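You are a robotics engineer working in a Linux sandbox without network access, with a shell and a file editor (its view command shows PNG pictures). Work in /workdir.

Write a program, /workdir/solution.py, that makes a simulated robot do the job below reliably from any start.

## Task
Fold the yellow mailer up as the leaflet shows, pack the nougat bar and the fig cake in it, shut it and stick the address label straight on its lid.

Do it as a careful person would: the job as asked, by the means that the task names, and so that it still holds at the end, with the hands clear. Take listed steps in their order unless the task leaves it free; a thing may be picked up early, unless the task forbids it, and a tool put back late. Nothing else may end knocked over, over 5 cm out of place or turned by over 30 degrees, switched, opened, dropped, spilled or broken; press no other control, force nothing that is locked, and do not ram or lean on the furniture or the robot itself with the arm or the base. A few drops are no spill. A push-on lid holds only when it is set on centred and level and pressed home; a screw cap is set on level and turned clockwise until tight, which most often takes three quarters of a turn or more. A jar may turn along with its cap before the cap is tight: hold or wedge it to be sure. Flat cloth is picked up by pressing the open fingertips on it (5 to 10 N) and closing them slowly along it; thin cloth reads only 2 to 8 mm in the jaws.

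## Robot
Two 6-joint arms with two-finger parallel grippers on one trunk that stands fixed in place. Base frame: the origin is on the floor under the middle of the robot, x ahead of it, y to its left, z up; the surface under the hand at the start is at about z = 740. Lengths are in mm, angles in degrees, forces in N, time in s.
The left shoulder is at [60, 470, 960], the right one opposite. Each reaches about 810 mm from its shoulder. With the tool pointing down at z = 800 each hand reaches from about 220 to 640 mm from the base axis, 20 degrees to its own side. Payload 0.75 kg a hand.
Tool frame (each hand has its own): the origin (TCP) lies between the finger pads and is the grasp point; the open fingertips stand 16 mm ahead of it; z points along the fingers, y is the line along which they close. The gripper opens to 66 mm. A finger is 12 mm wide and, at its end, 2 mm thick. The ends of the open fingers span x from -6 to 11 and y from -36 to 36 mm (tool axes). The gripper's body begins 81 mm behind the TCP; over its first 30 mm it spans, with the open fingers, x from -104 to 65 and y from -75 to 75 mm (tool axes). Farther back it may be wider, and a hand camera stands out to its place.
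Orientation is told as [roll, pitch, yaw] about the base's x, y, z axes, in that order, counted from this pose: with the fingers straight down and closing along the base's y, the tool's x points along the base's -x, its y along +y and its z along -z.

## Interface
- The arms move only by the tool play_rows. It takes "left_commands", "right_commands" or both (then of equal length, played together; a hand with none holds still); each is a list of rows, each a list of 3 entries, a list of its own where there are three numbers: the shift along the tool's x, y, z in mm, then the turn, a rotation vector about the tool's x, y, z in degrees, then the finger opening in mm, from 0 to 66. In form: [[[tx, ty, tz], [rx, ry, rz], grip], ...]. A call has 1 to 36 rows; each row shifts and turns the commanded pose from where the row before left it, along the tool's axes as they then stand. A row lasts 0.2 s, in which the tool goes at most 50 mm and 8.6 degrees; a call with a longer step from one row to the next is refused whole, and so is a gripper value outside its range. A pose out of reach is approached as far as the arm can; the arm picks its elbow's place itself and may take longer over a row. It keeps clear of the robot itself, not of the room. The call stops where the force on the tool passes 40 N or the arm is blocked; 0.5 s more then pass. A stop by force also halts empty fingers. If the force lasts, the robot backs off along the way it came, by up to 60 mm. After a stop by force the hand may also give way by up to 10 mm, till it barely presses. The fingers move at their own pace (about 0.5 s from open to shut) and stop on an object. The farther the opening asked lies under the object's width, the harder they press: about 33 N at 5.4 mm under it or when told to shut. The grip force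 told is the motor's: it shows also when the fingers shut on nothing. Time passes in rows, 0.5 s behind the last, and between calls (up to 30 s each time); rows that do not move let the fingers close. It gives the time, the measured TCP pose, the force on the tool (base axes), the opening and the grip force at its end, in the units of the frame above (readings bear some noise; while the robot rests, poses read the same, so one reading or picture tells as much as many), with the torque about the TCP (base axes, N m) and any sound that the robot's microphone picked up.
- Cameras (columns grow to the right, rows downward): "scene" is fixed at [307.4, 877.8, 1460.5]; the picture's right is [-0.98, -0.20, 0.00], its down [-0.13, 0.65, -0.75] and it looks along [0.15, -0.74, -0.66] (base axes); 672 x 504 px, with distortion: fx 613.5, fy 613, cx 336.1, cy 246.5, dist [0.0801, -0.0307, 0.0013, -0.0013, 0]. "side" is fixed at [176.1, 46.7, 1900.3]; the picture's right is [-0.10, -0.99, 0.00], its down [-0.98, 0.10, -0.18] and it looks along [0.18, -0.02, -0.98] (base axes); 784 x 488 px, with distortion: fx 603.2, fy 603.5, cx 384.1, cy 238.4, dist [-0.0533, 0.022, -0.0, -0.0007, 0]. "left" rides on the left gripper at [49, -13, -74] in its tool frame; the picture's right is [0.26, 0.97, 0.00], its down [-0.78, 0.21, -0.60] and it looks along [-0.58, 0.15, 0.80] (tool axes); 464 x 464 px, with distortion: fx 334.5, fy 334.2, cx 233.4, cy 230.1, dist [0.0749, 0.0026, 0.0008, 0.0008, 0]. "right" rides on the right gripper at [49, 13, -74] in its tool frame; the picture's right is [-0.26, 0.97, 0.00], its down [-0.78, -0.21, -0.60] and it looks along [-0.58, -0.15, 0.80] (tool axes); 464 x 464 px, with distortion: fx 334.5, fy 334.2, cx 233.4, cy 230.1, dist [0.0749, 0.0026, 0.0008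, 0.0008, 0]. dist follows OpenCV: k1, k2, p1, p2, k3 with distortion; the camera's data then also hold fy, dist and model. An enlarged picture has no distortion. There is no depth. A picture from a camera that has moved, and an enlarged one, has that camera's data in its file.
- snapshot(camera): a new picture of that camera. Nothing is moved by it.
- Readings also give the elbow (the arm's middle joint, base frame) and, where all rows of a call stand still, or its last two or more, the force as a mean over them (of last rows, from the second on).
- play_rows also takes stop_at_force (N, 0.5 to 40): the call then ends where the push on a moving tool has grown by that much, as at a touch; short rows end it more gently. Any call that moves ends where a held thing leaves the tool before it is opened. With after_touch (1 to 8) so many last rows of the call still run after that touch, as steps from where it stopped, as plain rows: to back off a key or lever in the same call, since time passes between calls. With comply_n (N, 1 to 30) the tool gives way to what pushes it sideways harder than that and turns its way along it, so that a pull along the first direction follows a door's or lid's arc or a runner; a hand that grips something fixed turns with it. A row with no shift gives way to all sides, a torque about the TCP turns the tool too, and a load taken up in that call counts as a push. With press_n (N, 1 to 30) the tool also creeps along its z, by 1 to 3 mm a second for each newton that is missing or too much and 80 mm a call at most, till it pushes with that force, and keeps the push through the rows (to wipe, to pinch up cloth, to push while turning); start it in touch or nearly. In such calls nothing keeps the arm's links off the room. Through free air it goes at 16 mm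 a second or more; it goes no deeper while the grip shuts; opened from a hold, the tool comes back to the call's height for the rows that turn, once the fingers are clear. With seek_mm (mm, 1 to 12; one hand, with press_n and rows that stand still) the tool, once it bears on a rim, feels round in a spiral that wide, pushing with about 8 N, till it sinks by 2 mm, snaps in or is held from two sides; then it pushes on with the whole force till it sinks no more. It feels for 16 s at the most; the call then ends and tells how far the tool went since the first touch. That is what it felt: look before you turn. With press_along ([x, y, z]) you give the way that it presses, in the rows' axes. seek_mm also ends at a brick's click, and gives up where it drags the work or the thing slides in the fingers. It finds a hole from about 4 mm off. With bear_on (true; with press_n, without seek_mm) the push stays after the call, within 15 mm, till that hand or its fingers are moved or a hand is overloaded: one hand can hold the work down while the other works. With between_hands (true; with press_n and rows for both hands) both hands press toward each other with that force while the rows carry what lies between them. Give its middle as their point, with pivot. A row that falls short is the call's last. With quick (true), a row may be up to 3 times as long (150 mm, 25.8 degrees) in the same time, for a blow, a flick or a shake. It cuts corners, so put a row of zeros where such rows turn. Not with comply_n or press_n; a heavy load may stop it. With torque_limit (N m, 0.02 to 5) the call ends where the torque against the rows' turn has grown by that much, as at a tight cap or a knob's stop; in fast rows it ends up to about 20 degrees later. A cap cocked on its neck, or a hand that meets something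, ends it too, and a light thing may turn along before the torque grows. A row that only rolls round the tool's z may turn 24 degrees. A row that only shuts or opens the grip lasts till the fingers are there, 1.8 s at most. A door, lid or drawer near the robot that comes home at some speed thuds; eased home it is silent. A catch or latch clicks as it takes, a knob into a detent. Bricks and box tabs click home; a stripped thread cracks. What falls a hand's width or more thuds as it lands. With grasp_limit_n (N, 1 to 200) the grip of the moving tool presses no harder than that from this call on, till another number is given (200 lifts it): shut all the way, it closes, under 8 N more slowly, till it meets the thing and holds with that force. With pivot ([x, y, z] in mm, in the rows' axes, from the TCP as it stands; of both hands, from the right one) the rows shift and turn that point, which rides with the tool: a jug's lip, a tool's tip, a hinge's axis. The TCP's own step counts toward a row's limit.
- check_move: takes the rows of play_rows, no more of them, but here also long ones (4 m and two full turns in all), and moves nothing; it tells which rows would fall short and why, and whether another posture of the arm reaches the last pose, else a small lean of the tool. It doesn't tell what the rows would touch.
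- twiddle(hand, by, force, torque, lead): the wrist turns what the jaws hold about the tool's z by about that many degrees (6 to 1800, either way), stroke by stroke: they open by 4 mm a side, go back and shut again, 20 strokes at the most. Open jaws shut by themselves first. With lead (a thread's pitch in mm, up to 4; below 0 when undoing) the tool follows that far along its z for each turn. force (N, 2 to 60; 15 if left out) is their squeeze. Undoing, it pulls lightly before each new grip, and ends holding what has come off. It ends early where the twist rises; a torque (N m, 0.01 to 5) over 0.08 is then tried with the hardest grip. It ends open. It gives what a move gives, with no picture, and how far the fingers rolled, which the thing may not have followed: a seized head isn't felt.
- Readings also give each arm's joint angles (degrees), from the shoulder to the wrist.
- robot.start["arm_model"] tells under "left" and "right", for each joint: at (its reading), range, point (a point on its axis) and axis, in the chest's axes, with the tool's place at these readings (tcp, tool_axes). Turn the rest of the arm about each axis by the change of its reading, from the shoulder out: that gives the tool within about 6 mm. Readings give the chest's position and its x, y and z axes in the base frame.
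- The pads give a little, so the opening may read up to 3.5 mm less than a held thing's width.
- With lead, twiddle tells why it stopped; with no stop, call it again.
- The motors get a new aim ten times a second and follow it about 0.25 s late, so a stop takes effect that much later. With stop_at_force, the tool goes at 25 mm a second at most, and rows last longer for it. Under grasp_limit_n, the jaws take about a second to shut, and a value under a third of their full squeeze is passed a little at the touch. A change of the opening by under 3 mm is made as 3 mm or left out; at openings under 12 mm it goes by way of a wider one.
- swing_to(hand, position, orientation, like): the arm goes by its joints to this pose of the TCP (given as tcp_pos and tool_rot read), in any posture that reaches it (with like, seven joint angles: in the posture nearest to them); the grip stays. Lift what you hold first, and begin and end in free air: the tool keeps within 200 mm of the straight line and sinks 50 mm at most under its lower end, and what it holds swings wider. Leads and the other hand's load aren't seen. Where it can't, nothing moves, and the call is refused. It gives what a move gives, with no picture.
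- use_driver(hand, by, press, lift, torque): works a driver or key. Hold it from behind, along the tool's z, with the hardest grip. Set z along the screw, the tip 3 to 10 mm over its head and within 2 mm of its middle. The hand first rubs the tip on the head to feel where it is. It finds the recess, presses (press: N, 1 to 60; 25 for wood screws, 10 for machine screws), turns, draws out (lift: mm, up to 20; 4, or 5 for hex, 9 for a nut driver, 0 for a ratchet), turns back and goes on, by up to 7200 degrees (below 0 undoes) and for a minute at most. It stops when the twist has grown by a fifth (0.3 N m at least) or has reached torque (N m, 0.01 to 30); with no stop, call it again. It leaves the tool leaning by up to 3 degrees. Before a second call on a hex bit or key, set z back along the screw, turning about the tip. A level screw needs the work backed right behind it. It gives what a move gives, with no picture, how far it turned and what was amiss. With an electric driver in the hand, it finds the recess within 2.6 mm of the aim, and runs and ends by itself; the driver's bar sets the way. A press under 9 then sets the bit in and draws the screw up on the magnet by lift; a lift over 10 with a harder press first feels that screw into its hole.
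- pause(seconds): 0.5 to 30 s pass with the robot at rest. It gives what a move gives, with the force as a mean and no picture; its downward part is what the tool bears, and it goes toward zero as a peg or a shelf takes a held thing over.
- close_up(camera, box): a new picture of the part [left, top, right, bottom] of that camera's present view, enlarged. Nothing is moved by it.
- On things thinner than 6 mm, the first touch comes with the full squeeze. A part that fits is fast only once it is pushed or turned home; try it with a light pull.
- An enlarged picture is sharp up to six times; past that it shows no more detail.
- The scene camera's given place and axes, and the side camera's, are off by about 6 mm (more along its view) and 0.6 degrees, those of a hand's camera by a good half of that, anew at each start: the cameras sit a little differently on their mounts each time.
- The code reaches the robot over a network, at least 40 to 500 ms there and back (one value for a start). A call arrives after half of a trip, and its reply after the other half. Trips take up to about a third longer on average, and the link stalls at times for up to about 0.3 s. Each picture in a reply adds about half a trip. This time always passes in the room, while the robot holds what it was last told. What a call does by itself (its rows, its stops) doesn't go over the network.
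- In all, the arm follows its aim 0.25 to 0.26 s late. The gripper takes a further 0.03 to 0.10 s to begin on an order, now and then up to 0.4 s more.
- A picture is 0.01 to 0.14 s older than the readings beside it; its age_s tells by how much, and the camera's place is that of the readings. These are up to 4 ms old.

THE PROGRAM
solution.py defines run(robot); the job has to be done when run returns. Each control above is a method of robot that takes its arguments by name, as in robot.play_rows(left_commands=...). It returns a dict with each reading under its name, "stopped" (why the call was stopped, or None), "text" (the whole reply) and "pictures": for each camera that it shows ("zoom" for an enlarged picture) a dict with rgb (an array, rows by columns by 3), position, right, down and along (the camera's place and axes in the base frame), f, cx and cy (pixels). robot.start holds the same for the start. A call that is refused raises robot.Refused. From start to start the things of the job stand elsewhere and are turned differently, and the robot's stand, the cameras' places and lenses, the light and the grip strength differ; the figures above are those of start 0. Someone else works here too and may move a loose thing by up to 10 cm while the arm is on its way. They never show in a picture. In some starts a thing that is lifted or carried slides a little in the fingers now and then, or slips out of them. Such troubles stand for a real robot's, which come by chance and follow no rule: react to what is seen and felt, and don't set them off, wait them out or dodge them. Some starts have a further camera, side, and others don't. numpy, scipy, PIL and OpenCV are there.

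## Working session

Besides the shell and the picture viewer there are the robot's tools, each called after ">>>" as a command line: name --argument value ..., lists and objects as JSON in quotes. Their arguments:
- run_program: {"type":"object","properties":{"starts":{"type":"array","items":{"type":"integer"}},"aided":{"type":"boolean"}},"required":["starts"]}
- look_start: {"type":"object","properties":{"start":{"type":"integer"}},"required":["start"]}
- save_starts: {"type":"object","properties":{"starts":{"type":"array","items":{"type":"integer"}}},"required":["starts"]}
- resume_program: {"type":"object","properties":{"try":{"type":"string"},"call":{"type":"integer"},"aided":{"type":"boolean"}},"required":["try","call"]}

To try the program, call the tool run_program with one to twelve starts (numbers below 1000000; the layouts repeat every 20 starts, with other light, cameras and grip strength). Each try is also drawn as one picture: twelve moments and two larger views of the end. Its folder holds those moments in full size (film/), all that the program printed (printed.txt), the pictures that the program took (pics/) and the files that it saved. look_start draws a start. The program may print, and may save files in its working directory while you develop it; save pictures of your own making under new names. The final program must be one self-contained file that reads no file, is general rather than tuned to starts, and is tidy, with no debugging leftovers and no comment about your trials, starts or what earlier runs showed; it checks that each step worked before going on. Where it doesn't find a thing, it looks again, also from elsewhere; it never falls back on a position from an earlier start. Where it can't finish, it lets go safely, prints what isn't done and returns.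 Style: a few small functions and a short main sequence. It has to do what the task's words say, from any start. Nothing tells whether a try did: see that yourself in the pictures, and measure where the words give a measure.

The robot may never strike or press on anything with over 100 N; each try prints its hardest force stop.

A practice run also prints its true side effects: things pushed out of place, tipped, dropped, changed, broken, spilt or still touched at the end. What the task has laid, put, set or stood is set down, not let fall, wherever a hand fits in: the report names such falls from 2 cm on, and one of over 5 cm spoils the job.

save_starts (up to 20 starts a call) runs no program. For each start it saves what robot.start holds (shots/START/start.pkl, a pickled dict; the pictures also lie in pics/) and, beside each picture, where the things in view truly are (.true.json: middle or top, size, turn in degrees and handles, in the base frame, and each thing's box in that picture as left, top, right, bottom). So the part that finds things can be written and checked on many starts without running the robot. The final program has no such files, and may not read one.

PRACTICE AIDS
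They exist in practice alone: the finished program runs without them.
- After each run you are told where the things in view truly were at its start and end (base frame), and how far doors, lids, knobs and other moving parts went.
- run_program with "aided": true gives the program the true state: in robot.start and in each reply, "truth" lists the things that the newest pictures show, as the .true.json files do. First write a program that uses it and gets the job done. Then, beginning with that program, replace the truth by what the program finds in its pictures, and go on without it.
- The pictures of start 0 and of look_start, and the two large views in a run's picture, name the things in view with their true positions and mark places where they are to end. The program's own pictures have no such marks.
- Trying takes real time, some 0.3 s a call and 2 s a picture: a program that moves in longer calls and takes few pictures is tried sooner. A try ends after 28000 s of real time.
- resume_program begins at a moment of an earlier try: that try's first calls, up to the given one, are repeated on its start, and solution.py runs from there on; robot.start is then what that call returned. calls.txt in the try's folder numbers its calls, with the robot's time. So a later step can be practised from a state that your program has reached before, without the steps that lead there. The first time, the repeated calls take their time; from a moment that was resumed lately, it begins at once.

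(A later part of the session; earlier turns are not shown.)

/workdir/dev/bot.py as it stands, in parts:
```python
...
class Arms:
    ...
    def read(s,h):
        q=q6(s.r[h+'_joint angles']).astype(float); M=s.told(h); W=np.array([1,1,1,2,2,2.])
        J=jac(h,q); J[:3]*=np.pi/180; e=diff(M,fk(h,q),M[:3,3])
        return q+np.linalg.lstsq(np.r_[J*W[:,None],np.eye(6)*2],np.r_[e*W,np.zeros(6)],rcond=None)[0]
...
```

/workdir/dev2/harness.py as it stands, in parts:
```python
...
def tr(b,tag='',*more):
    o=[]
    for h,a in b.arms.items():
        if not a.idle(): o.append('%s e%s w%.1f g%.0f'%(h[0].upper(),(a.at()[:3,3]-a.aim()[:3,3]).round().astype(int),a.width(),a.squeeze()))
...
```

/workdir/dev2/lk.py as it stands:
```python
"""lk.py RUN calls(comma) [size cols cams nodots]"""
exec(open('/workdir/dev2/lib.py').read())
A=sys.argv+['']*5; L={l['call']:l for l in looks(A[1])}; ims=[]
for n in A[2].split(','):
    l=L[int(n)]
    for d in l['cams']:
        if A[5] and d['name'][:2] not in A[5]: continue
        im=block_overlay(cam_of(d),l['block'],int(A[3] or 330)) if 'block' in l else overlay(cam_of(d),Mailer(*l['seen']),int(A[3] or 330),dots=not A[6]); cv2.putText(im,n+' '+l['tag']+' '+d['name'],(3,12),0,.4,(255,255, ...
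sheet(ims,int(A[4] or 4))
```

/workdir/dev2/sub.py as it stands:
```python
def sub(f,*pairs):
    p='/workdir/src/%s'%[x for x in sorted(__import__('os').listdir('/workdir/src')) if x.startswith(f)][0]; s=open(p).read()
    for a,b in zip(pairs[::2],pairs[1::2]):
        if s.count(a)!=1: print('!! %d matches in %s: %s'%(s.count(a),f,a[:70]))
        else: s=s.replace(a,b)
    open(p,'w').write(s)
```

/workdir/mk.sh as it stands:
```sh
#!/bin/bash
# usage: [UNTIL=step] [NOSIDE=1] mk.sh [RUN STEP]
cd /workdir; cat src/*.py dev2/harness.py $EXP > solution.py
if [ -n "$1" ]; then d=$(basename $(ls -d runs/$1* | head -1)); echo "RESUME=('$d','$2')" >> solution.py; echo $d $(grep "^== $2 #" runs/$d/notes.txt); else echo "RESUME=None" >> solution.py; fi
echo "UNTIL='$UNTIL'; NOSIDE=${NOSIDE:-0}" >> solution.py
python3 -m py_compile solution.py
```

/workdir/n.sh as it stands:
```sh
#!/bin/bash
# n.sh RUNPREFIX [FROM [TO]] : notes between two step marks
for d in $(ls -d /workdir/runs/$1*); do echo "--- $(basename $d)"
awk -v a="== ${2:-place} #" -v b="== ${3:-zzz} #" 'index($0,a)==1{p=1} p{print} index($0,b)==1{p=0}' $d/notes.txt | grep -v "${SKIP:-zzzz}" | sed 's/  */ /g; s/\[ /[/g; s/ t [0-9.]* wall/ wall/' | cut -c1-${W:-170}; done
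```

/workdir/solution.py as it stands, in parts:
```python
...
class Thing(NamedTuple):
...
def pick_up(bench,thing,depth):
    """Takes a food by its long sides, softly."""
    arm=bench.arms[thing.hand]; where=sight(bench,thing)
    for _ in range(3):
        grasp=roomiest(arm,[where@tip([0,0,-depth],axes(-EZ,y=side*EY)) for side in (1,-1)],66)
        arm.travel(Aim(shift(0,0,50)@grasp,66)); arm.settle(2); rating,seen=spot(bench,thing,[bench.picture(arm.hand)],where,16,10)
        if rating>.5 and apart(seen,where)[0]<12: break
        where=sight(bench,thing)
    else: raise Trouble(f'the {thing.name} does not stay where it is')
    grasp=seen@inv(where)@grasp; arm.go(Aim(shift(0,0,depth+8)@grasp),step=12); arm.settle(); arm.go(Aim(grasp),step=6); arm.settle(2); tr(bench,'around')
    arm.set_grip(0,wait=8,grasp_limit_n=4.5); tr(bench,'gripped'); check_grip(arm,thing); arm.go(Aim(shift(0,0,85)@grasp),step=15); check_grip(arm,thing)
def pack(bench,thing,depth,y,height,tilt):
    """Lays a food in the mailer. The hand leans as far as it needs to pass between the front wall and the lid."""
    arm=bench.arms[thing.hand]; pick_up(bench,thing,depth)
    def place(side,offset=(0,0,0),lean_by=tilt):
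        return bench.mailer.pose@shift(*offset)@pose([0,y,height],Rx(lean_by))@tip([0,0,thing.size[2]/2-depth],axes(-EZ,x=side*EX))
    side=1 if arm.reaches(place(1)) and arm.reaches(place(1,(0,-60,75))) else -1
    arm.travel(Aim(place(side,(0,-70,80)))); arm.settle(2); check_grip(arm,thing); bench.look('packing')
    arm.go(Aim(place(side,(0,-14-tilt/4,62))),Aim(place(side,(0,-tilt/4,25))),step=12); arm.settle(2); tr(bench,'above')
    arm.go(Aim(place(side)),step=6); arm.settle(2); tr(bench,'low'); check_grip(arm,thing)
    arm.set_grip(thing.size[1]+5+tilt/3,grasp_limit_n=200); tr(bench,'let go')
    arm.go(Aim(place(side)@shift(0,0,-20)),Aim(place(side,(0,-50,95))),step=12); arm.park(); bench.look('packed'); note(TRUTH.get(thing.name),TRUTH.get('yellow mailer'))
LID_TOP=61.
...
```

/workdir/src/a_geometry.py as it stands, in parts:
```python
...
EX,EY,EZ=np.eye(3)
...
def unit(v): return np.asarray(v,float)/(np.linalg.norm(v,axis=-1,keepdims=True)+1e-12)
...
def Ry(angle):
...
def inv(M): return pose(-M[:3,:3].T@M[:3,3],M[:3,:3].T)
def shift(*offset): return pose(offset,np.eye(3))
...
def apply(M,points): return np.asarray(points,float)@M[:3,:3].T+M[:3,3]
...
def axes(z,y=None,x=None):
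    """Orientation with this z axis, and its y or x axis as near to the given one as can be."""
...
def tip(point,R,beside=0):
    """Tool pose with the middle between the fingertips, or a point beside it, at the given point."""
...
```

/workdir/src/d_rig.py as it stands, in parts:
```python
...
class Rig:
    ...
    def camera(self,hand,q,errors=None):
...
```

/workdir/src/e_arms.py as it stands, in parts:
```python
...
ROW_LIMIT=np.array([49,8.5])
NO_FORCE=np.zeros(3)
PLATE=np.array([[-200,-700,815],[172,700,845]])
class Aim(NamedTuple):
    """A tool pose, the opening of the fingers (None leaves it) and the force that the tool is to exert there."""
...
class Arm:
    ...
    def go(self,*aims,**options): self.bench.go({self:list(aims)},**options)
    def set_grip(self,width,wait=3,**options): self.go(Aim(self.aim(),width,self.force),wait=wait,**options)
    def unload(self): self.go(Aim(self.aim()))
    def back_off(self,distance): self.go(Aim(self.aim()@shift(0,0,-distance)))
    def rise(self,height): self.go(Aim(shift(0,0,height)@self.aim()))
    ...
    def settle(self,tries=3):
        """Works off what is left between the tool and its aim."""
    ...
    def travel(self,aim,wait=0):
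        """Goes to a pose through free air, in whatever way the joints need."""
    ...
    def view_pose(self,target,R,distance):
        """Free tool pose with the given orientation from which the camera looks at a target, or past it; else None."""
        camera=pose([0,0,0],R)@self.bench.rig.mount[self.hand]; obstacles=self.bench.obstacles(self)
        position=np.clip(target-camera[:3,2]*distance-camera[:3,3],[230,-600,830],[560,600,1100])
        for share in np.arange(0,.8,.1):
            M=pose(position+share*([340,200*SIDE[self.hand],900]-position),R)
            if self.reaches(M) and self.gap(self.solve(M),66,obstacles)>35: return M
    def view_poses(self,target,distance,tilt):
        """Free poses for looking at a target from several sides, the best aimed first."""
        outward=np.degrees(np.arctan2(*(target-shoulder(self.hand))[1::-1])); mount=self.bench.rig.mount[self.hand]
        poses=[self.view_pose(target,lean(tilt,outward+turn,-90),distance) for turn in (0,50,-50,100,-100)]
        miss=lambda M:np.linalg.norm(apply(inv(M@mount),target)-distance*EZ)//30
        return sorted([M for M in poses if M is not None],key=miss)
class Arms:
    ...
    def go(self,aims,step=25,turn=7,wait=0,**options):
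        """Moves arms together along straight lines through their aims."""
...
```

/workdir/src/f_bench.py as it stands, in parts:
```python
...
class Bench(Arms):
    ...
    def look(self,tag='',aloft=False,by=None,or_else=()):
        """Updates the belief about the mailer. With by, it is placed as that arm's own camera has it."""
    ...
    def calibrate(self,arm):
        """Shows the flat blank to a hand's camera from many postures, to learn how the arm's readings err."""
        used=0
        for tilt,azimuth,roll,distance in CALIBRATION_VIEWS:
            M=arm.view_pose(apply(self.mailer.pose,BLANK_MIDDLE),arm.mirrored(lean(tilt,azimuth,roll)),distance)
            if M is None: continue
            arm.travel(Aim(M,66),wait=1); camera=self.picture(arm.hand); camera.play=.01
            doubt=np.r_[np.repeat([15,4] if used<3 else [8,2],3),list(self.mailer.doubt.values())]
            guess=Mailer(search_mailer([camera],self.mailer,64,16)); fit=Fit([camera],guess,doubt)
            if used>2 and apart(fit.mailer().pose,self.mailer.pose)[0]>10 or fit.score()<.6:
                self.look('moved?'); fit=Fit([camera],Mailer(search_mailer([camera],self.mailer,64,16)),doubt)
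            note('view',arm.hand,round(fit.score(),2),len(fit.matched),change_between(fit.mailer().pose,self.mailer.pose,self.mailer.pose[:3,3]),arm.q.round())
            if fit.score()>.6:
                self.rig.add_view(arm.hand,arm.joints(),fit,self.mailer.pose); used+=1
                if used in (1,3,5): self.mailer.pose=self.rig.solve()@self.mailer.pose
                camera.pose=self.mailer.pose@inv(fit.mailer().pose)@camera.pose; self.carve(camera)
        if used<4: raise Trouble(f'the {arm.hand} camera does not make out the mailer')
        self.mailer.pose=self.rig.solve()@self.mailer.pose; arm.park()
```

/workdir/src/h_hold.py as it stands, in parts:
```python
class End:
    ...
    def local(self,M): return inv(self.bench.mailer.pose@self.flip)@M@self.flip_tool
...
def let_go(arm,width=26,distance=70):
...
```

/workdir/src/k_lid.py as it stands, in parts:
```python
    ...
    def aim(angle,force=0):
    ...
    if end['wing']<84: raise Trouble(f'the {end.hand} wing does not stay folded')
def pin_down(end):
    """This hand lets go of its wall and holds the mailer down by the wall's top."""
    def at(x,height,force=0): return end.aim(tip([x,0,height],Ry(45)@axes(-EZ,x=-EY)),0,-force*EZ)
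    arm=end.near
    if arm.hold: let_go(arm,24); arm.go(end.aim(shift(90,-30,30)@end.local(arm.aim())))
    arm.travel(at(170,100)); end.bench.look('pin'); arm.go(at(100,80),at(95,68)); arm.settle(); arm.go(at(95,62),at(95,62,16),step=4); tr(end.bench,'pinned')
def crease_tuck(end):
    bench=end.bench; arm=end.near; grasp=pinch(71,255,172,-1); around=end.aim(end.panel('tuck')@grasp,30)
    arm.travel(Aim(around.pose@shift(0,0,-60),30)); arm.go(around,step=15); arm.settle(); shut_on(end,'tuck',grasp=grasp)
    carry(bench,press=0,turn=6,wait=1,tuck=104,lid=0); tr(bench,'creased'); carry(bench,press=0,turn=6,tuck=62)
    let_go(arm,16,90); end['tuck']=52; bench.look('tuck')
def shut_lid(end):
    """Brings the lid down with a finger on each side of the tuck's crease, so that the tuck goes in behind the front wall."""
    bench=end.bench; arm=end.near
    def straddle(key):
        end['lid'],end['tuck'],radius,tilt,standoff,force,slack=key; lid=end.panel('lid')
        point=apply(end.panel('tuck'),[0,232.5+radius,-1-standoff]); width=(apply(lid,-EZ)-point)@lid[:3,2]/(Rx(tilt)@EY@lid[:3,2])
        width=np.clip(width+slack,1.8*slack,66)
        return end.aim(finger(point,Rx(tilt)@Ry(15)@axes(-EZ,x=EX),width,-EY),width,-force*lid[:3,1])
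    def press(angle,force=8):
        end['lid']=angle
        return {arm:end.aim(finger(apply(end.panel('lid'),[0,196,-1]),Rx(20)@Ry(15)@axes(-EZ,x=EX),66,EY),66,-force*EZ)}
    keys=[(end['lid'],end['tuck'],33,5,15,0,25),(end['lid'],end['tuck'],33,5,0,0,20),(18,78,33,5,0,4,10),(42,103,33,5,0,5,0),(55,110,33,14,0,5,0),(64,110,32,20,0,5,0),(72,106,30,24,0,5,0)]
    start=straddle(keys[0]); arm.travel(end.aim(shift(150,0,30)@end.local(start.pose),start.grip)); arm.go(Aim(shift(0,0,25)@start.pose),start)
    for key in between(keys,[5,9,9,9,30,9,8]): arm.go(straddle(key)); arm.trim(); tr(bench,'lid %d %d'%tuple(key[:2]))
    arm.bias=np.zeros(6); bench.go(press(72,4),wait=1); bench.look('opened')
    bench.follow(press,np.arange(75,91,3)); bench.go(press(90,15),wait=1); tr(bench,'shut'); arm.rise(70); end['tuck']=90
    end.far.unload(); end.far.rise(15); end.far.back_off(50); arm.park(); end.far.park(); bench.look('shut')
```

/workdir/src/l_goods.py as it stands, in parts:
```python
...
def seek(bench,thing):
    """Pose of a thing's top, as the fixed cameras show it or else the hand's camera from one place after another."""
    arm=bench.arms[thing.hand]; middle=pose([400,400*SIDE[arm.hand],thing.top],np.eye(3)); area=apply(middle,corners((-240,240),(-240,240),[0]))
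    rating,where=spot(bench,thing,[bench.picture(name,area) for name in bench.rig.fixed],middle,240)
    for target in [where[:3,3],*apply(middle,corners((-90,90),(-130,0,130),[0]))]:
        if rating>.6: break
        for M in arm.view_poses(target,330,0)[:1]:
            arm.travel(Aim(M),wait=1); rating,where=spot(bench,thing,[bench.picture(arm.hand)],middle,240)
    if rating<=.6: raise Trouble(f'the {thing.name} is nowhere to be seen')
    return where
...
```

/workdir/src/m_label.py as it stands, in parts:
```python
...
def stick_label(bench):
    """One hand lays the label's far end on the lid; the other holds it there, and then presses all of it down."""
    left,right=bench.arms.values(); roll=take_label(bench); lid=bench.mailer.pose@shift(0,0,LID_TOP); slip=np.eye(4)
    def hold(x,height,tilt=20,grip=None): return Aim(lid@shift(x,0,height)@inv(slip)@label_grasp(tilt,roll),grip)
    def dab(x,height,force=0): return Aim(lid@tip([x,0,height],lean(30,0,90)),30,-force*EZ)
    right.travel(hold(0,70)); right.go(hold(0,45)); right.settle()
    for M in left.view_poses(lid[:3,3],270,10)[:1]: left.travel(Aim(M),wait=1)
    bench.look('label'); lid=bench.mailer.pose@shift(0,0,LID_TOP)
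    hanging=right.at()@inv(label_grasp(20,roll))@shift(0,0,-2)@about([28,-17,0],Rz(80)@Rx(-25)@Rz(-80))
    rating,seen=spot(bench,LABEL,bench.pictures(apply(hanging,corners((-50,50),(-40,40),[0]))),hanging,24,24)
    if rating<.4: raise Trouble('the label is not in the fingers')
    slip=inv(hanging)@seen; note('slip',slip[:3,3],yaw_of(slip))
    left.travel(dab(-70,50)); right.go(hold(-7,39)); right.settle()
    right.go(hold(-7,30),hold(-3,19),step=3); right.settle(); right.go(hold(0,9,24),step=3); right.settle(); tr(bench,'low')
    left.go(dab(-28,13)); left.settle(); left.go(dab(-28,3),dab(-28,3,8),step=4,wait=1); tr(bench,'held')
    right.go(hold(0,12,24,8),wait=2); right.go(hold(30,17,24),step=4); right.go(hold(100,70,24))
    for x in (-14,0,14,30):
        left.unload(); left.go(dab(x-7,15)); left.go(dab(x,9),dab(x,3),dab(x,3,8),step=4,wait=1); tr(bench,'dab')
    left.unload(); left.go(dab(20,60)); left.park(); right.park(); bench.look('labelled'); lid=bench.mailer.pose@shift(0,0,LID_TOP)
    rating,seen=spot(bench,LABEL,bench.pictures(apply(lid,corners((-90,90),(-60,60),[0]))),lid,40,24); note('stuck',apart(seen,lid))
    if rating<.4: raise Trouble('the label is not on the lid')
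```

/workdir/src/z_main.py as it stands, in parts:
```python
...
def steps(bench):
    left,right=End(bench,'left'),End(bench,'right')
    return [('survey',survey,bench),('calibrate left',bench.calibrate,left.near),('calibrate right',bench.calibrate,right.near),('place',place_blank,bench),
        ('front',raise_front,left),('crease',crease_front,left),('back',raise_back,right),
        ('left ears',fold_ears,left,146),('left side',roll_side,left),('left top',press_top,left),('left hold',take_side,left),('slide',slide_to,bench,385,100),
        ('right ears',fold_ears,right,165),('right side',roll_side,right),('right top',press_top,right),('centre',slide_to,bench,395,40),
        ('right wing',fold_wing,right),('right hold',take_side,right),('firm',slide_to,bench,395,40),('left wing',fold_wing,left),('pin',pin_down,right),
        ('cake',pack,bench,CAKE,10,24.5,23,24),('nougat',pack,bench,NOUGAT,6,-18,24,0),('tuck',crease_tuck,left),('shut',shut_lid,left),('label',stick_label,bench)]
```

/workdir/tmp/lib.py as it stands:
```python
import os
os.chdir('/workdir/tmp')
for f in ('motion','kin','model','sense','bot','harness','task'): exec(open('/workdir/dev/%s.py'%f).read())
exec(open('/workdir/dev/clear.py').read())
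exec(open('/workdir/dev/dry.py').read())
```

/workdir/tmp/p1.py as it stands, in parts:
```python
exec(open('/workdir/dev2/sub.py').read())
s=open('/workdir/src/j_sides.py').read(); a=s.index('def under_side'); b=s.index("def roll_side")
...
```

```bash
cd /workdir && SKIP=" lid [0-9]" ./n.sh 072 "right wing"
```

```text
--- 072_start14
== right wing #306 wall 3
 route right 20 margin 2 [153. 0.]
 . wing 8 #309 front=89 back=90 lid=4 wiR=10 L e[6 3 2] w8.2 g33 R e[1 1 1] w19.9 g0 [397.4 43.2] -90 -90.0
 . wing 20 #310 front=89 back=91 lid=6 wiR=19 L e[5 3 2] w8.2 g33 R e[-1 2 1] w19.9 g0 [396.9 43. ] -90 -90.0
 . wing 32 #311 front=89 back=91 lid=7 wiR=28 L e[5 3 2] w8.2 g33 R e[-1 1 1] w22.2 g0 [396.2 43. ] -90 -91.0
 . wing 44 #312 front=89 back=91 lid=6 wiR=46 L e[5 3 2] w8.6 g34 R e[-4 3 1] w28.1 g0 [396.1 42.8] -90 -91.0
 . wing 56 #313 front=89 back=91 lid=4 wiR=54 L e[5 3 2] w8.6 g33 R e[-2 1 2] w32.0 g0 [396.1 42.8] -90 -91.0
 . wing 68 #314 front=89 back=91 lid=4 wiR=64 L e[5 3 2] w8.6 g32 R e[1 1 6] w34.7 g0 [396. 42.8] -90 -91.0
 . wing 80 #315 front=89 back=91 lid=4 wiR=77 L e[5 3 2] w8.6 g33 R e[2 0 1] w34.7 g0 [396. 42.8] -90 -91.0
 . wing 92 #316 front=89 back=91 wiR=91 L e[5 3 2] w8.6 g33 R e[2 0 -2] w34.7 g0 [396.1 42.9] -90 -91.0
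 . wing 104 #317 front=89 back=91 wiR=105 L e[5 3 2] w8.6 g34 R e[2 -1 -1] w35.1 g0 [396. 42.9] -90 -91.0
 . wing 116 #318 front=89 back=91 wiR=116 L e[5 2 2] w8.6 g33 R e[3 -1 0] w35.1 g1 [396.2 42.8] -90 -91.0
 . wing 128 #319 front=89 back=90 lid=-2 wiR=126 L e[5 2 2] w8.6 g33 R e[1 -2 -1] w30.0 g1 [396.3 42.9] -90 -91.0
 . wing 140 #320 front=89 back=90 lid=-3 wiR=137 L e[5 2 2] w8.2 g33 R e[1 -3 -2] w25.4 g0 [396.4 42.8] -90 -90.0
 . wing 152 #321 front=89 back=90 lid=-3 wiR=151 L e[5 2 2] w8.2 g33 R e[2 -1 -1] w18.3 g0 [396.5 42.8] -90 -90.0
 . wing 164 #322 front=89 back=90 lid=-2 wiR=161 L e[5 2 2] w8.2 g33 R e[2 -1 -1] w14.4 g0 [396.6 42.8] -90 -90.0
 . wing flat #323 front=89 back=90 wiR=172 L e[5 2 2] w8.2 g33 R e[3 0 0] w5.9 g33 
look wing #328 scsiri 0.88 [397 43 0 -90] e[-2 5 0] front=89 back=90 wiR=93
== right hold #328 wall 115
 route right 19 margin 2 [0. 21.]
 . pinched outer #334 front=89 wiR=92 L e[5 2 1] w8.2 g34 R e[-1 0 -1] w8.2 g33 
look holds side #342 scsile 0.80 [399 42 0 -90] e[-2 4 0] front=89 back=90 wiR=93
== firm #342 wall 212
look slid #347 scsile 0.81 [396 41 0 -90] e[-2 5 0] front=89 back=91 wiR=93
== left wing #347 wall 228
 . wing 8 #350 front=89 wiL=8 wiR=92 L e[2 -1 -2] w20.3 g0 R e[2 0 -1] w8.2 g33 [396.1 40.6] -90 -90.0
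 . wing 20 #351 front=89 wiL=15 wiR=92 L e[0 -1 -1] w19.9 g0 R e[2 0 -1] w8.2 g34 [395.8 40.6] -90 -90.0
 . wing 32 #352 front=89 wiL=21 L e[0 -1 0] w19.9 g0 R e[2 0 -1] w8.2 g33 [395.6 40.6] -90 -90.0
 . wing 44 #353 wiL=33 wiR=92 L e[-2 0 0] w27.3 g0 R e[2 0 -1] w8.2 g33 [395.1 40.7] -90 -89.0
 . wing 56 #354 front=89 wiL=46 L e[-1 -1 1] w30.8 g0 R e[2 0 -1] w8.2 g33 [394.8 40.5] -90 -89.0
 . wing 68 #355 front=89 wiL=58 L e[-1 0 1] w33.9 g0 R e[2 0 -1] w8.2 g34 [394.8 40.4] -90 -89.0
 . wing 80 #356 front=89 wiL=69 L e[3 -1 6] w33.9 g0 R e[2 0 -1] w8.6 g33 [394.8 40.3] -90 -89.0
 . wing 92 #357 front=89 wiL=83 L e[3 1 2] w33.9 g0 R e[2 0 -1] w8.6 g33 [394.9 40.1] -90 -89.0
 . wing 104 #358 front=89 wiL=101 L e[1 1 -5] w33.9 g1 R e[2 0 -1] w8.6 g33 [394.9 40.2] -90 -89.0
 . wing 116 #359 wiL=115 L e[0 1 -2] w34.3 g0 R e[2 0 -1] w8.6 g33 [395.1 40. ] -90 -89.0
 . wing 128 #360 lid=-2 wiL=127 L e[1 1 -2] w29.2 g0 R e[2 -1 -1] w8.2 g33 [395.3 39.9] -90 -90.0
 . wing 140 #361 lid=-3 wiL=139 L e[3 1 -2] w24.6 g0 R e[2 -1 -1] w8.2 g33 [395.8 39.8] -90 -90.0
 . wing 152 #362 lid=-4 wiL=146 L e[1 3 -2] w19.5 g1 R e[2 -1 -1] w8.2 g33 [395.9 39.8] -90 -91.0
 . wing 164 #363 lid=-2 wiL=161 L e[0 1 -1] w14.0 g0 R e[2 -1 -2] w8.2 g33 [396. 39.8] -90 -91.0
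 . wing flat #364 wiL=172 L e[2 0 0] w5.5 g33 R e[2 -1 -2] w8.2 g33 
look wing #369 scsile 0.84 [396 40 0 -91] e[-3 5 0] front=89 back=90 wiL=94 wiR=94
== pin #369 wall 343
look pin #378 scsileri 0.84 [397 42 0 -90] e[-2 5 0] front=89 back=90 wiL=94 wiR=94
 . pinned #383 back=89 wiL=94 wiR=92 L e[-1 1 4] w35.9 g0 R e[-1 0 1] w0.0 g24 
== cake #383 wall 391
spot fig cake #385 scsi 0.88 [404 401 758 -71] e[-3 3 0 0]
spot fig cake #387 le 0.62 [404 402 758 -72] e[-3 4 0 -1]
spot fig cake #391 le 0.95 [404 402 758 -71] e[-3 4 0 0]
 . around #396 front=90 back=89 wiL=94 wiR=92 L e[0 1 -1] w65.9 g0 R e[-1 1 1] w0.0 g24 
 . gripped #397 front=90 back=89 wiL=94 wiR=92 L e[1 -1 2] w48.8 g6 R e[-1 1 1] w0.0 g24 
look packing #405 scsileri 0.69 [397 42 0 -90] e[-2 5 0] front=89 back=90 wiL=94 wiR=94
 . above #408 front=90 back=89 wiR=92 L e[1 1 -5] w48.8 g5 R e[-1 1 1] w0.0 g24 
 . low #411 front=90 back=89 wiR=92 L e[-1 3 -3] w48.8 g6 R e[-1 2 1] w0.0 g24 
 . let go #412 front=90 back=89 wiR=92 L e[-2 3 -2] w62.8 g0 R e[-1 2 1] w0.0 g24 
look packed #418 scsileri 0.86 [397 42 0 -90] e[-2 5 0] front=89 back=90 wiL=94 wiR=94
{'name': 'fig cake', 'centre': [425.0, 42.0, 752.0], 'size': [100.0, 50.0, 18.0], 'yaw': -90.0, 'tilt': 0, 'foot_top_z': [743.0, 761.0]} {'name': 'yellow mailer', 'centre
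== nougat #418 wall 590
spot nougat bar #420 scsi 0.77 [554 411 757 -69] e[-2 -1 0 0]
spot nougat bar #422 le 0.95 [553 415 757 -70] e[-3 3 0 -1]
spot nougat bar #426 le 0.86 [554 415 757 -70] e[-2 3 0 -1]
 . around #433 front=90 back=89 wiL=94 wiR=92 L e[2 0 1] w65.9 g0 R e[-1 1 1] w0.0 g23 
 . gripped #434 front=90 back=89 wiL=94 wiR=92 L e[2 0 1] w44.5 g5 R e[-1 1 1] w0.0 g24 
 route left 33 margin -1 [34. 54.]
look packing #441 scsiri 0.80 [397 42 0 -90] e[-2 5 0] front=89 back=90 wiL=94 wiR=94
 . above #444 front=90 back=90 wiR=92 L e[-1 1 -5] w44.5 g4 R e[-1 1 1] w0.0 g24 
 . low #447 front=89 back=90 wiR=92 L e[1 0 -4] w46.0 g6 R e[-1 1 1] w0.0 g24 
 . let go #448 front=89 back=90 wiR=92 L e[2 1 -2] w49.9 g0 R e[-1 1 1] w0.0 g24 
look packed #454 scsileri 0.86 [396 42 0 -90] e[-2 5 0] front=89 back=90 wiL=94 wiR=94
{'name': 'nougat bar', 'centre': [380.0, 39.0, 761.0], 'size': [135.0, 45.0, 17.0], 'yaw': 90.0, 'tilt': 27, 'foot_top_z': [743.0, 778.0]} {'name': 'yellow mailer', 'cent
== tuck #454 wall 807
 . pinched tuck #460 front=89 back=90 wiL=94 wiR=92 L e[-1 -1 0] w2.0 g33 R e[-1 2 1] w0.0 g24 
 . creased #461 front=89 back=88 lid=8 tuck=92 wiL=93 wiR=92 L e[0 -3 1] w2.3 g33 R e[0 1 0] w0.0 g26 
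look tuck #469 scsileri 0.90 [402 42 0 -93] e[-2 5 0] front=89 back=90 tuck=47 wiL=94 wiR=94
== shut #469 wall 902
look opened #493 scsileri 0.93 [402 41 0 -93] e[-2 4 0] front=89 back=92 lid=72 tuck=104 wiL=94? wiR=94?
 . shut #495 front=89 lid=92 tuck=88 wiL=94 wiR=92 L e[4 4 -1] w65.9 g0 R e[0 0 0] w0.0 g26 
look shut #517 scsileri 0.09 [253 -99 0 -77] e[-37 315 -18] front=89 back=92 lid=90? tuck=90? wiL=94(88)? wiR=94?
TROUBLE the mailer is not where it should be #517
```

```bash
cd /workdir
python3 dev2/lk.py 072 454,493,517 380 4 "" 1
```

```text
(no output)
```

View /workdir/tmp/a.png

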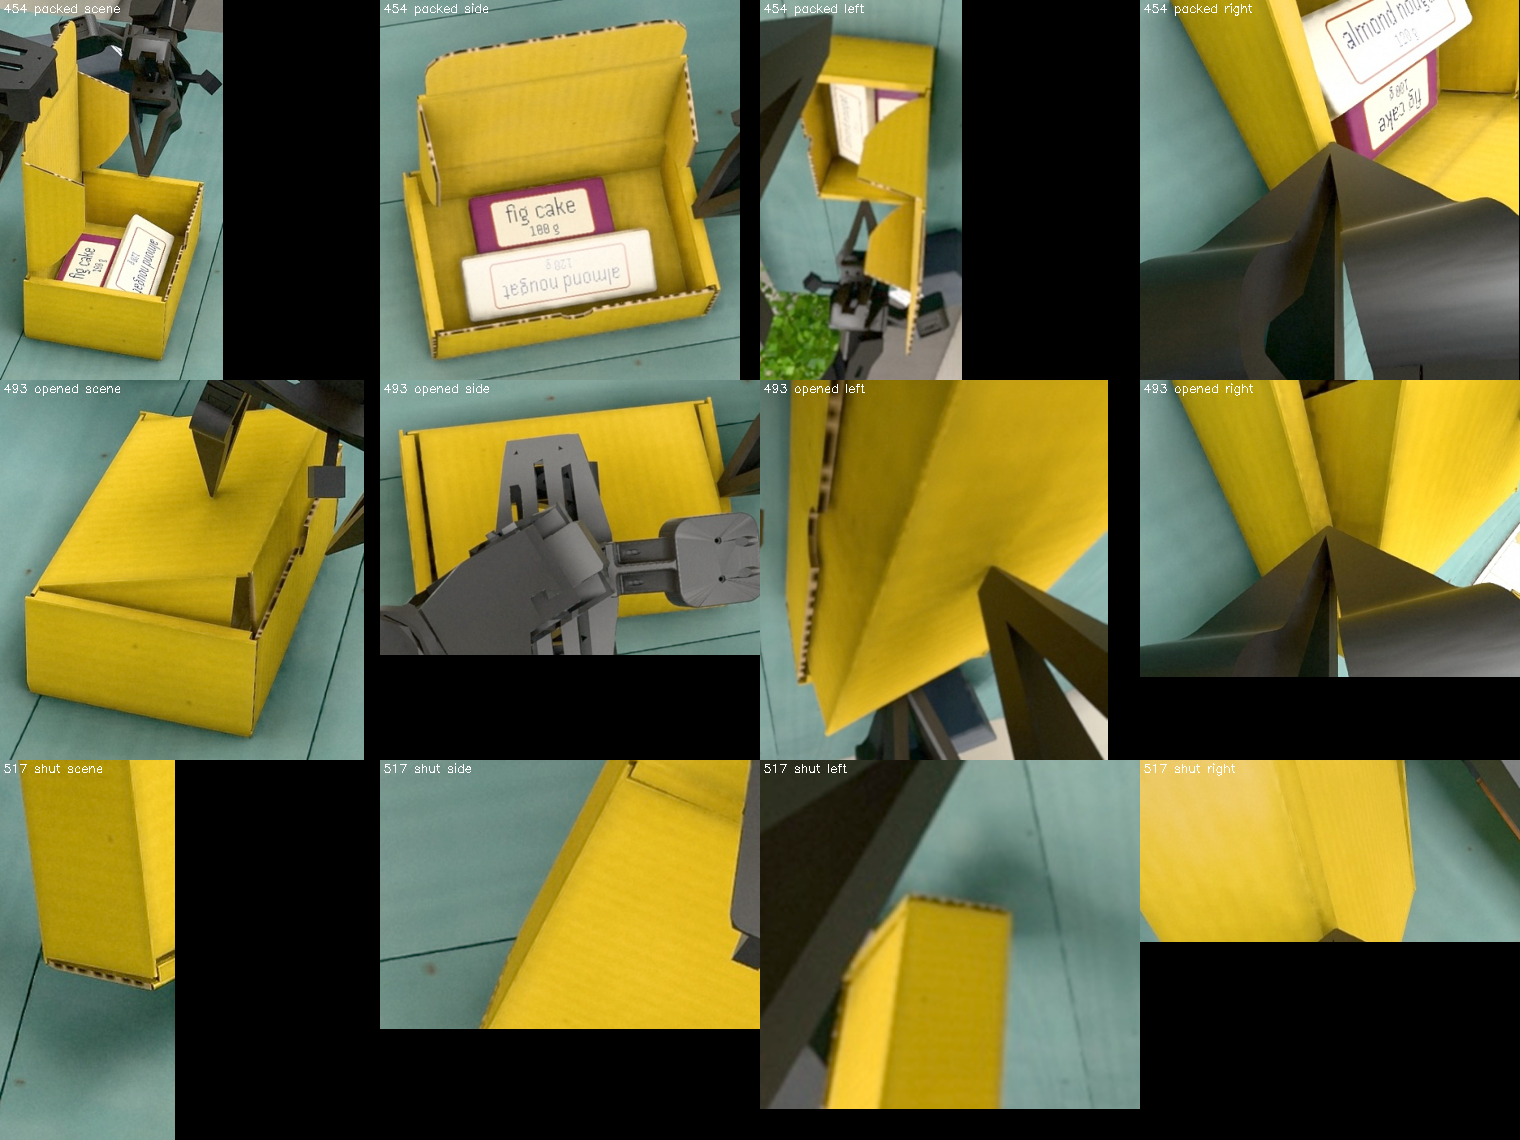

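```bash
cd /workdir && python3 - <<'E'
exec(open('/workdir/dev2/sub.py').read())
s=open('src/k_lid.py').read(); a=s.index('def pin_down'); b=s.index('def crease_tuck')
s=s[:a]+'''def pin_down(end):
    """This hand holds the mailer down with the flanks of its open fingers on the wall's top, clear of the lid."""
    def at(x,height,force=0): return end.aim(tip([x,-10,height+5],Ry(72)@axes(-EZ,x=EX)),50,-force*EZ)
    arm=end.near
    if arm.hold: let_go(arm,24); arm.go(end.aim(shift(90,-30,30)@end.local(arm.aim())))
    arm.travel(at(150,90)); end.bench.look('pin'); arm.go(at(100,76),at(95,68)); arm.settle(); arm.go(at(94,62),at(94,62,15),step=4); tr(end.bench,'pinned')
def unpin(arm): arm.unload(); arm.rise(12); arm.back_off(50)
'''+s[b:]
s=s.replace("end.far.unload(); end.far.rise(15); end.far.back_off(50);","unpin(end.far);")
open('src/k_lid.py','w').write(s)
sub('z',"CAKE,10,24.5,23,24","CAKE,10,25.5,23,24","NOUGAT,6,-18,24,0","NOUGAT,6,-21.5,25,-8")
sub('l',"grasp_limit_n=4.5","grasp_limit_n=4","""    arm.go(Aim(place(side,(0,-14-tilt/4,62))),Aim(place(side,(0,-tilt/4,25))),step=12)""","""    arm.go(Aim(place(side,(0,-20,62),max(tilt,0))),Aim(place(side,(0,min(-tilt/4,-2),25),max(tilt,0))),step=12)""",
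"arm.set_grip(thing.size[1]+5+tilt/3,","arm.set_grip(thing.size[1]+5+max(tilt,0)/3,","Aim(place(side)@shift(0,0,-20)),Aim(place(side,(0,-50,95)))","Aim(place(side,(0,-max(tilt,0)/3,20),max(tilt,0))),Aim(place(side,(0,-50,95),max(tilt,0)))")
E
./mk.sh 070_start14 "right wing"
```

```text
070_start14 == right wing #306 t 551.1 wall 871
```

>>> resume_program --try "070_start14" --call 306 --aided true

```text
start 14: the program ran to its end; ended at 671 s after 83 calls; force stops 0; side effects: sweets box right roll is still touched; picture: runs/073_start14/film.png
truly, at the start (base frame, mm): yellow mailer middle [311.0, 121.0, 741.0], turned -84.0 degrees; nougat bar middle [556.0, 412.0, 748.0], turned -69.0 degrees; yellow mailer inside top [315.0, 121.0, 743.0], turned -84.0 degrees; fig cake middle [407.0, 398.0, 749.0], turned 109.0 degrees; address label middle [466.0, -327.0, 816.0], turned -55.0 degrees; yellow mailer right outer wall middle [323.0, -6.0, 741.0], turned to -0.0 degrees (shut 90.0, open 0.0); yellow mailer right front ear middle [236.0, -8.0, 741.0], turned to -0.0 degrees (shut 90.0, open 0.0); yellow mailer right wall top middle [326.0, -39.0, 741.0], turned to 0.0 degrees (shut 90.0, open 0.0); yellow mailer right inner wall middle [329.0, -71.0, 741.0], turned to 0.0 degrees (shut 90.0, open 0.0); yellow mailer right back ear middle [409.0, 9.0, 741.0], turned to 0.0 degrees (shut 90.0, open 0.0); yellow mailer left back ear middle [386.0, 250.0, 741.0], turned to 0.0 degrees (shut 90.0, open 0.0); yellow mailer front wall middle [223.0, 112.0, 741.0], turned to 0.0 degrees (shut 90.0, open 0.0); yellow mailer left lid wing middle [476.0, 246.0, 741.0], turned to 0.0 degrees (shut 90.0, open 0.0); yellow mailer left inner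 wall middle [292.0, 313.0, 741.0], turned to 0.0 degrees (shut 90.0, open 0.0); yellow mailer left wall top middle [295.0, 281.0, 741.0], turned to 0.0 degrees (shut 90.0, open 0.0); yellow mailer back wall middle [399.0, 130.0, 741.0], turned to -0.0 degrees (shut 90.0, open 0.0)
truly, at the end (base frame, mm): yellow mailer middle [401.0, 36.0, 742.0], turned -91.0 degrees; nougat bar middle [556.0, 412.0, 748.0], turned -69.0 degrees; yellow mailer inside top [405.0, 36.0, 743.0], turned -91.0 degrees; fig cake middle [407.0, 398.0, 749.0], turned 109.0 degrees; address label middle [466.0, -327.0, 816.0], turned -55.0 degrees; yellow mailer right wall top middle [400.0, -59.0, 800.0], turned to 93.7 degrees (shut 90.0, open 0.0); yellow mailer right outer wall middle [400.0, -62.0, 771.0], turned to 89.6 degrees (shut 90.0, open 0.0); yellow mailer right inner wall middle [400.0, -56.0, 771.0], turned to 86.6 degrees (shut 90.0, open 0.0); yellow mailer right lid wing middle [439.0, -50.0, 860.0], turned to 93.0 degrees (shut 90.0, open 0.0); yellow mailer front wall middle [342.0, 37.0, 771.0], turned to 89.4 degrees (shut 90.0, open 0.0); yellow mailer back wall middle [460.0, 35.0, 771.0], turned to 89.4 degrees (shut 90.0, open 0.0); yellow mailer lid middle [462.0, 35.0, 858.0], turned to -1.0 degrees (shut 90.0, open 0.0); yellow mailer tuck flap middle [464.0, 35.0, 941.0], turned to 0.8 degrees (shut 90.0, open 0.0); yellow mailer left wall top middle [402.0, 131.0, 800.0], turned to 91.1 degrees (shut 90.0, open 0.0); yellow mailer left inner wall middle [402.0, 128.0, 771.0], turned to 88.2 degrees (shut 90.0, open 0.0); yellow mailer left lid wing middle [442.0, 122.0, 860.0], turned to 92.5 degrees (shut 90.0, open 0.0)
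truly, parts that move: yellow mailer right outer wall turns from 90 (shut) to 0 (open) degrees: -0 at the start, -0 to 90.3 on the way, 89.6 at the end; yellow mailer right front ear turns from 90 (shut) to 0 (open) degrees: -0 at the start, -0 to 89.8 on the way, 89.5 at the end; yellow mailer right wall top turns from 90 (shut) to 0 (open) degrees: 0 at the start, 0 to 94.1 on the way, 93.7 at the end; yellow mailer right inner wall turns from 90 (shut) to 0 (open) degrees: 0 at the start, 0 to 86.6 on the way, 86.6 at the end; yellow mailer right back ear turns from 90 (shut) to 0 (open) degrees: 0 at the start, 0 to 89.8 on the way, 89.5 at the end; yellow mailer left back ear turns from 90 (shut) to 0 (open) degrees: 0 at the start, 0 to 89.8 on the way, 89.5 at the end; yellow mailer front wall turns from 90 (shut) to 0 (open) degrees: 0 at the start, 0 to 89.4 on the way, 89.4 at the end; yellow mailer left lid wing turns from 90 (shut) to 0 (open) degrees: 0 at the start, -0.9 to 172 on the way, 92.5 at the end
TROUBLE cake the fig cake is no longer where it was
```

```bash
cd /workdir && SKIP=" lid [0-9]" ./n.sh 073 "pin"
```

```text
--- 073_start14
== pin #369 wall 345
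look pin #378 scsileri 0.85 [399 41 0 -91] e[-2 5 0] front=89 back=90 wiL=93 wiR=94
 . pinned #383 front=89 wiL=92 wiR=93 L e[-1 2 4] w34.3 g0 R e[-1 1 1] w50.3 g0 
== cake #383 wall 383
spot fig cake #385 scsi 0.88 [404 401 758 -71] e[-3 3 0 0]
spot fig cake #387 le 0.38 [404 403 758 -71] e[-3 5 0 0]
spot fig cake #389 le 0.33 [437 384 758 16] e[30 -14 0 87]
TROUBLE the fig cake is no longer where it was #389
```

```bash
cd /workdir && python3 dev2/lk.py 073 387,389 420 3 && cp tmp/a.png tmp/b.png && python3 dev2/lk.py 072 387,391,422,426 330 4 && python3 -c "
import cv2,numpy as np
a=cv2.imread('/workdir/tmp/b.png')[:,:840]; b=cv2.imread('/workdir/tmp/a.png'); cv2.imwrite('/workdir/tmp/a.png',np.vstack([np.pad(a,((0,0),(0,b.shape[1]-a.shape[1]),(0,0))),b]))"
```

```text
(no output)
```

View /workdir/tmp/a.png

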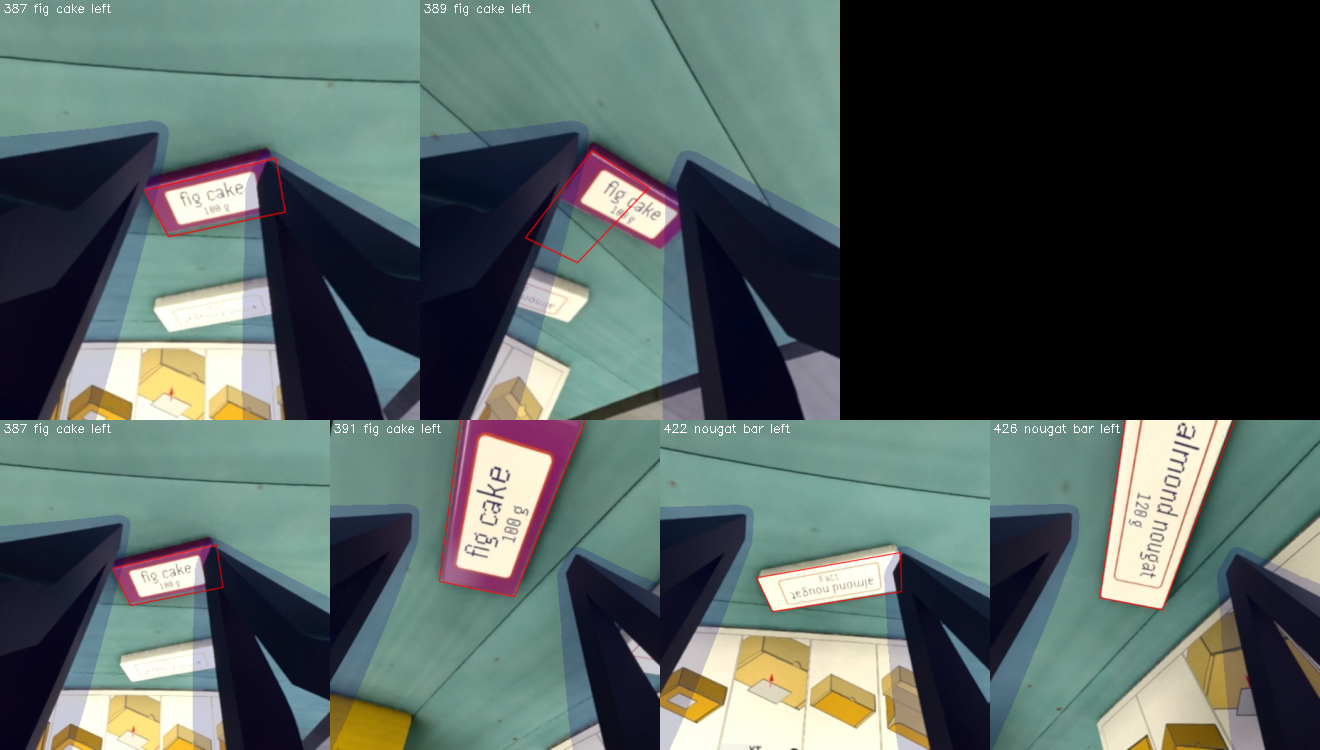

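```bash
cd /workdir && python3 - <<'E'
exec(open('/workdir/dev2/sub.py').read())
sub('e',"position=np.clip(target-camera[:3,2]*distance-camera[:3,3]","position=np.clip(target-apply(camera,SIGHT*distance)","apply(inv(M@mount),target)-distance*EZ","apply(inv(M@mount),target)-distance*SIGHT",
"NO_FORCE=np.zeros(3)","NO_FORCE=np.zeros(3)\nSIGHT=unit([0,-.25,1])")
s=open('src/l_goods.py').read(); s=s.replace("arm.travel(Aim(M),wait=1)","arm.travel(Aim(M,66),wait=1)"); open('src/l_goods.py','w').write(s)
sub('m',"left.travel(Aim(M),wait=1)","left.travel(Aim(M,66),wait=1)")
E
./mk.sh 073_start14 "cake"
```

```text
073_start14 == cake #383 t 660.7 wall 383
```

>>> resume_program --try "073_start14" --call 383 --aided true

```text
start 14: the program ran to its end; ended at 864 s after 130 calls; force stops 0; side effects: none; picture: runs/074_start14/film.png
truly, at the start (base frame, mm): yellow mailer middle [311.0, 121.0, 741.0], turned -84.0 degrees; nougat bar middle [556.0, 412.0, 748.0], turned -69.0 degrees; yellow mailer inside top [315.0, 121.0, 743.0], turned -84.0 degrees; fig cake middle [407.0, 398.0, 749.0], turned 109.0 degrees; address label middle [466.0, -327.0, 816.0], turned -55.0 degrees; yellow mailer right outer wall middle [323.0, -6.0, 741.0], turned to -0.0 degrees (shut 90.0, open 0.0); yellow mailer right front ear middle [236.0, -8.0, 741.0], turned to -0.0 degrees (shut 90.0, open 0.0); yellow mailer right wall top middle [326.0, -39.0, 741.0], turned to 0.0 degrees (shut 90.0, open 0.0); yellow mailer right inner wall middle [329.0, -71.0, 741.0], turned to 0.0 degrees (shut 90.0, open 0.0); yellow mailer right back ear middle [409.0, 9.0, 741.0], turned to 0.0 degrees (shut 90.0, open 0.0); yellow mailer left back ear middle [386.0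, 250.0, 741.0], turned to 0.0 degrees (shut 90.0, open 0.0); yellow mailer front wall middle [223.0, 112.0, 741.0], turned to 0.0 degrees (shut 90.0, open 0.0); yellow mailer left lid wing middle [476.0, 246.0, 741.0], turned to 0.0 degrees (shut 90.0, open 0.0); yellow mailer left inner wall middle [292.0, 313.0, 741.0], turned to 0.0 degrees (shut 90.0, open 0.0); yellow mailer left wall top middle [295.0, 281.0, 741.0], turned to 0.0 degrees (shut 90.0, open 0.0); yellow mailer back wall middle [399.0, 130.0, 741.0], turned to -0.0 degrees (shut 90.0, open 0.0)
truly, at the end (base frame, mm): yellow mailer middle [406.0, 34.0, 742.0], turned -93.0 degrees; nougat bar middle [384.0, 43.0, 751.0], turned 89.0 degrees; yellow mailer inside top [410.0, 34.0, 743.0], turned -93.0 degrees; fig cake middle [437.0, 37.0, 752.0], turned -93.0 degrees; address label middle [466.0, -327.0, 816.0], turned -55.0 degrees; label feeder middle [513.0, -294.0, 777.0], turned -55.0 degrees; yellow mailer left wall top middle [411.0, 129.0, 800.0], turned to 91.1 degrees (shut 90.0, open 0.0); yellow mailer left outer wall middle [411.0, 132.0, 771.0], turned to 89.5 degrees (shut 90.0, open 0.0); yellow mailer left lid wing middle [411.0, 120.0, 777.0], turned to 91.7 degrees (shut 90.0, open 0.0); yellow mailer left inner wall middle [411.0, 125.0, 771.0], turned to 88.2 degrees (shut 90.0, open 0.0); yellow mailer left front ear middle [378.0, 131.0, 770.0], turned to 89.5 degrees (shut 90.0, open 0.0); leaflet middle [739.0, 365.0, 873.0], turned -88.0 degrees; yellow mailer right wall top middle [400.0, -61.0, 800.0], turned to 95.0 degrees (shut 90.0, open 0.0); yellow mailer lid middle [406.0, 34.0, 798.0], turned to 91.0 degrees (shut 90.0, open 0.0); yellow mailer right outer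 wall middle [400.0, -64.0, 771.0], turned to 89.6 degrees (shut 90.0, open 0.0); yellow mailer right inner wall middle [400.0, -58.0, 771.0], turned to 84.9 degrees (shut 90.0, open 0.0)
truly, parts that move: yellow mailer right outer wall turns from 90 (shut) to 0 (open) degrees: -0 at the start, -0 to 90.3 on the way, 89.6 at the end; yellow mailer right front ear turns from 90 (shut) to 0 (open) degrees: -0 at the start, -0 to 89.5 on the way, 89.5 at the end; yellow mailer right wall top turns from 90 (shut) to 0 (open) degrees: 0 at the start, 0 to 95.1 on the way, 95 at the end; yellow mailer right inner wall turns from 90 (shut) to 0 (open) degrees: 0 at the start, 0 to 86.6 on the way, 84.9 at the end; yellow mailer right back ear turns from 90 (shut) to 0 (open) degrees: 0 at the start, 0 to 89.5 on the way, 89.5 at the end; yellow mailer left back ear turns from 90 (shut) to 0 (open) degrees: 0 at the start, 0 to 0 on the way, 0 at the end; yellow mailer front wall turns from 90 (shut) to 0 (open) degrees: 0 at the start, 0 to 89.5 on the way, 89.1 at the end; yellow mailer left lid wing turns from 90 (shut) to 0 (open) degrees: 0 at the start, -0.9 to 172 on the way, 91.7 at the end
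TROUBLE label the address label is no longer where it was
```

```bash
cd /workdir && SKIP=" lid [0-9]" ./n.sh 074 "cake" | sed 's/front=[0-9]* //; s/back=[0-9]* //; s/wi[LR]=9[0-9] //g'
```

```text
--- 074_start14
== cake #383 wall 357
spot fig cake #385 scsi 0.88 [404 401 758 -71] e[-3 3 0 0]
spot fig cake #387 le 1.00 [403 400 758 -71] e[-4 2 0 0]
spot fig cake #391 le 0.95 [403 402 758 -71] e[-4 4 0 0]
 . around #398 L e[-2 -1 -1] w65.9 g0 R e[-1 2 1] w50.3 g0 
 . gripped #399 L e[-2 0 2] w49.1 g4 R e[-2 2 1] w50.3 g0 
look packing #407 scsileri 0.73 [399 41 0 -91] e[-2 5 0] wiR=94
 . above #410 L e[0 1 -3] w49.1 g4 R e[-2 2 1] w50.3 g0 
 . low #413 L e[1 1 -3] w49.1 g3 R e[-2 2 1] w50.3 g0 
 . let go #414 L e[0 3 -3] w63.2 g0 R e[-2 2 1] w50.3 g0 
look packed #420 scsileri 0.85 [399 41 0 -91] e[-2 5 0] wiR=95
{'name': 'fig cake', 'centre': [431.0, 40.0, 752.0], 'size': [100.0, 50.0, 18.0], 'yaw': -90.0, 'tilt': 0, 'foot_top_z': [743.0, 761.0]} {'name': 'yellow mailer', 'centre
== nougat #420 wall 545
spot nougat bar #422 scsi 0.77 [552 416 757 -69] e[-4 4 0 0]
spot nougat bar #424 le 1.00 [553 415 757 -69] e[-3 3 0 0]
spot nougat bar #428 le 0.86 [553 415 757 -69] e[-3 3 0 0]
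 . around #435 L e[0 -1 -3] w65.9 g0 R e[-2 2 1] w50.3 g0 
 . gripped #436 L e[-1 -1 -3] w44.1 g6 R e[-2 2 1] w50.3 g0 
look packing #443 scsiri 0.78 [399 41 0 -91] e[-2 5 0] wiR=94
 . above #446 L e[-2 4 -5] w44.1 g7 R e[-2 2 1] w50.3 g0 
 . low #449 lid=-6 L e[0 0 -4] w44.1 g7 R e[-2 2 1] w50.3 g0 
 . let go #450 lid=-6 L e[0 -1 -4] w49.9 g0 R e[-2 2 1] w50.3 g0 
look packed #456 scsileri 0.84 [399 40 0 -91] e[-2 4 0] wiR=95
{'name': 'nougat bar', 'centre': [379.0, 37.0, 751.0], 'size': [135.0, 45.0, 17.0], 'yaw': 89.0, 'tilt': 0, 'foot_top_z': [743.0, 760.0]} {'name': 'yellow mailer', 'centr
== tuck #456 wall 748
 . pinched tuck #462 L e[-2 0 0] w2.0 g33 R e[-2 2 1] w50.3 g0 
 . creased #463 lid=8 tuck=92 L e[-4 -3 0] w2.3 g34 R e[-2 2 0] w50.3 g0 
look tuck #471 scsileri 0.86 [404 39 0 -93] e[-2 5 0] tuck=47 wiR=94
== shut #471 wall 846
look opened #495 scsileri 0.93 [403 38 0 -93] e[-3 4 0] lid=68 tuck=105 wiR=94(111)?
 . shut #497 lid=92 tuck=88 wiR=134 L e[5 5 -1] w65.9 g1 R e[-2 2 0] w50.3 g1 
look shut #507 scsileri 0.86 [403 39 0 -93] e[-3 5 0] lid=84(91) tuck=88 wiR=94(134)?
== label #507 wall 998
spot address label #509 scsi 0.68 [462 -314 816 -55] e[-4 13 0 0]
spot address label #511 ri 0.60 [466 -321 816 -55] e[0 6 0 0]
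spot address label #513 ri 0.56 [466 -320 816 -55] e[0 7 0 0]
TROUBLE the address label is no longer where it was #513
```

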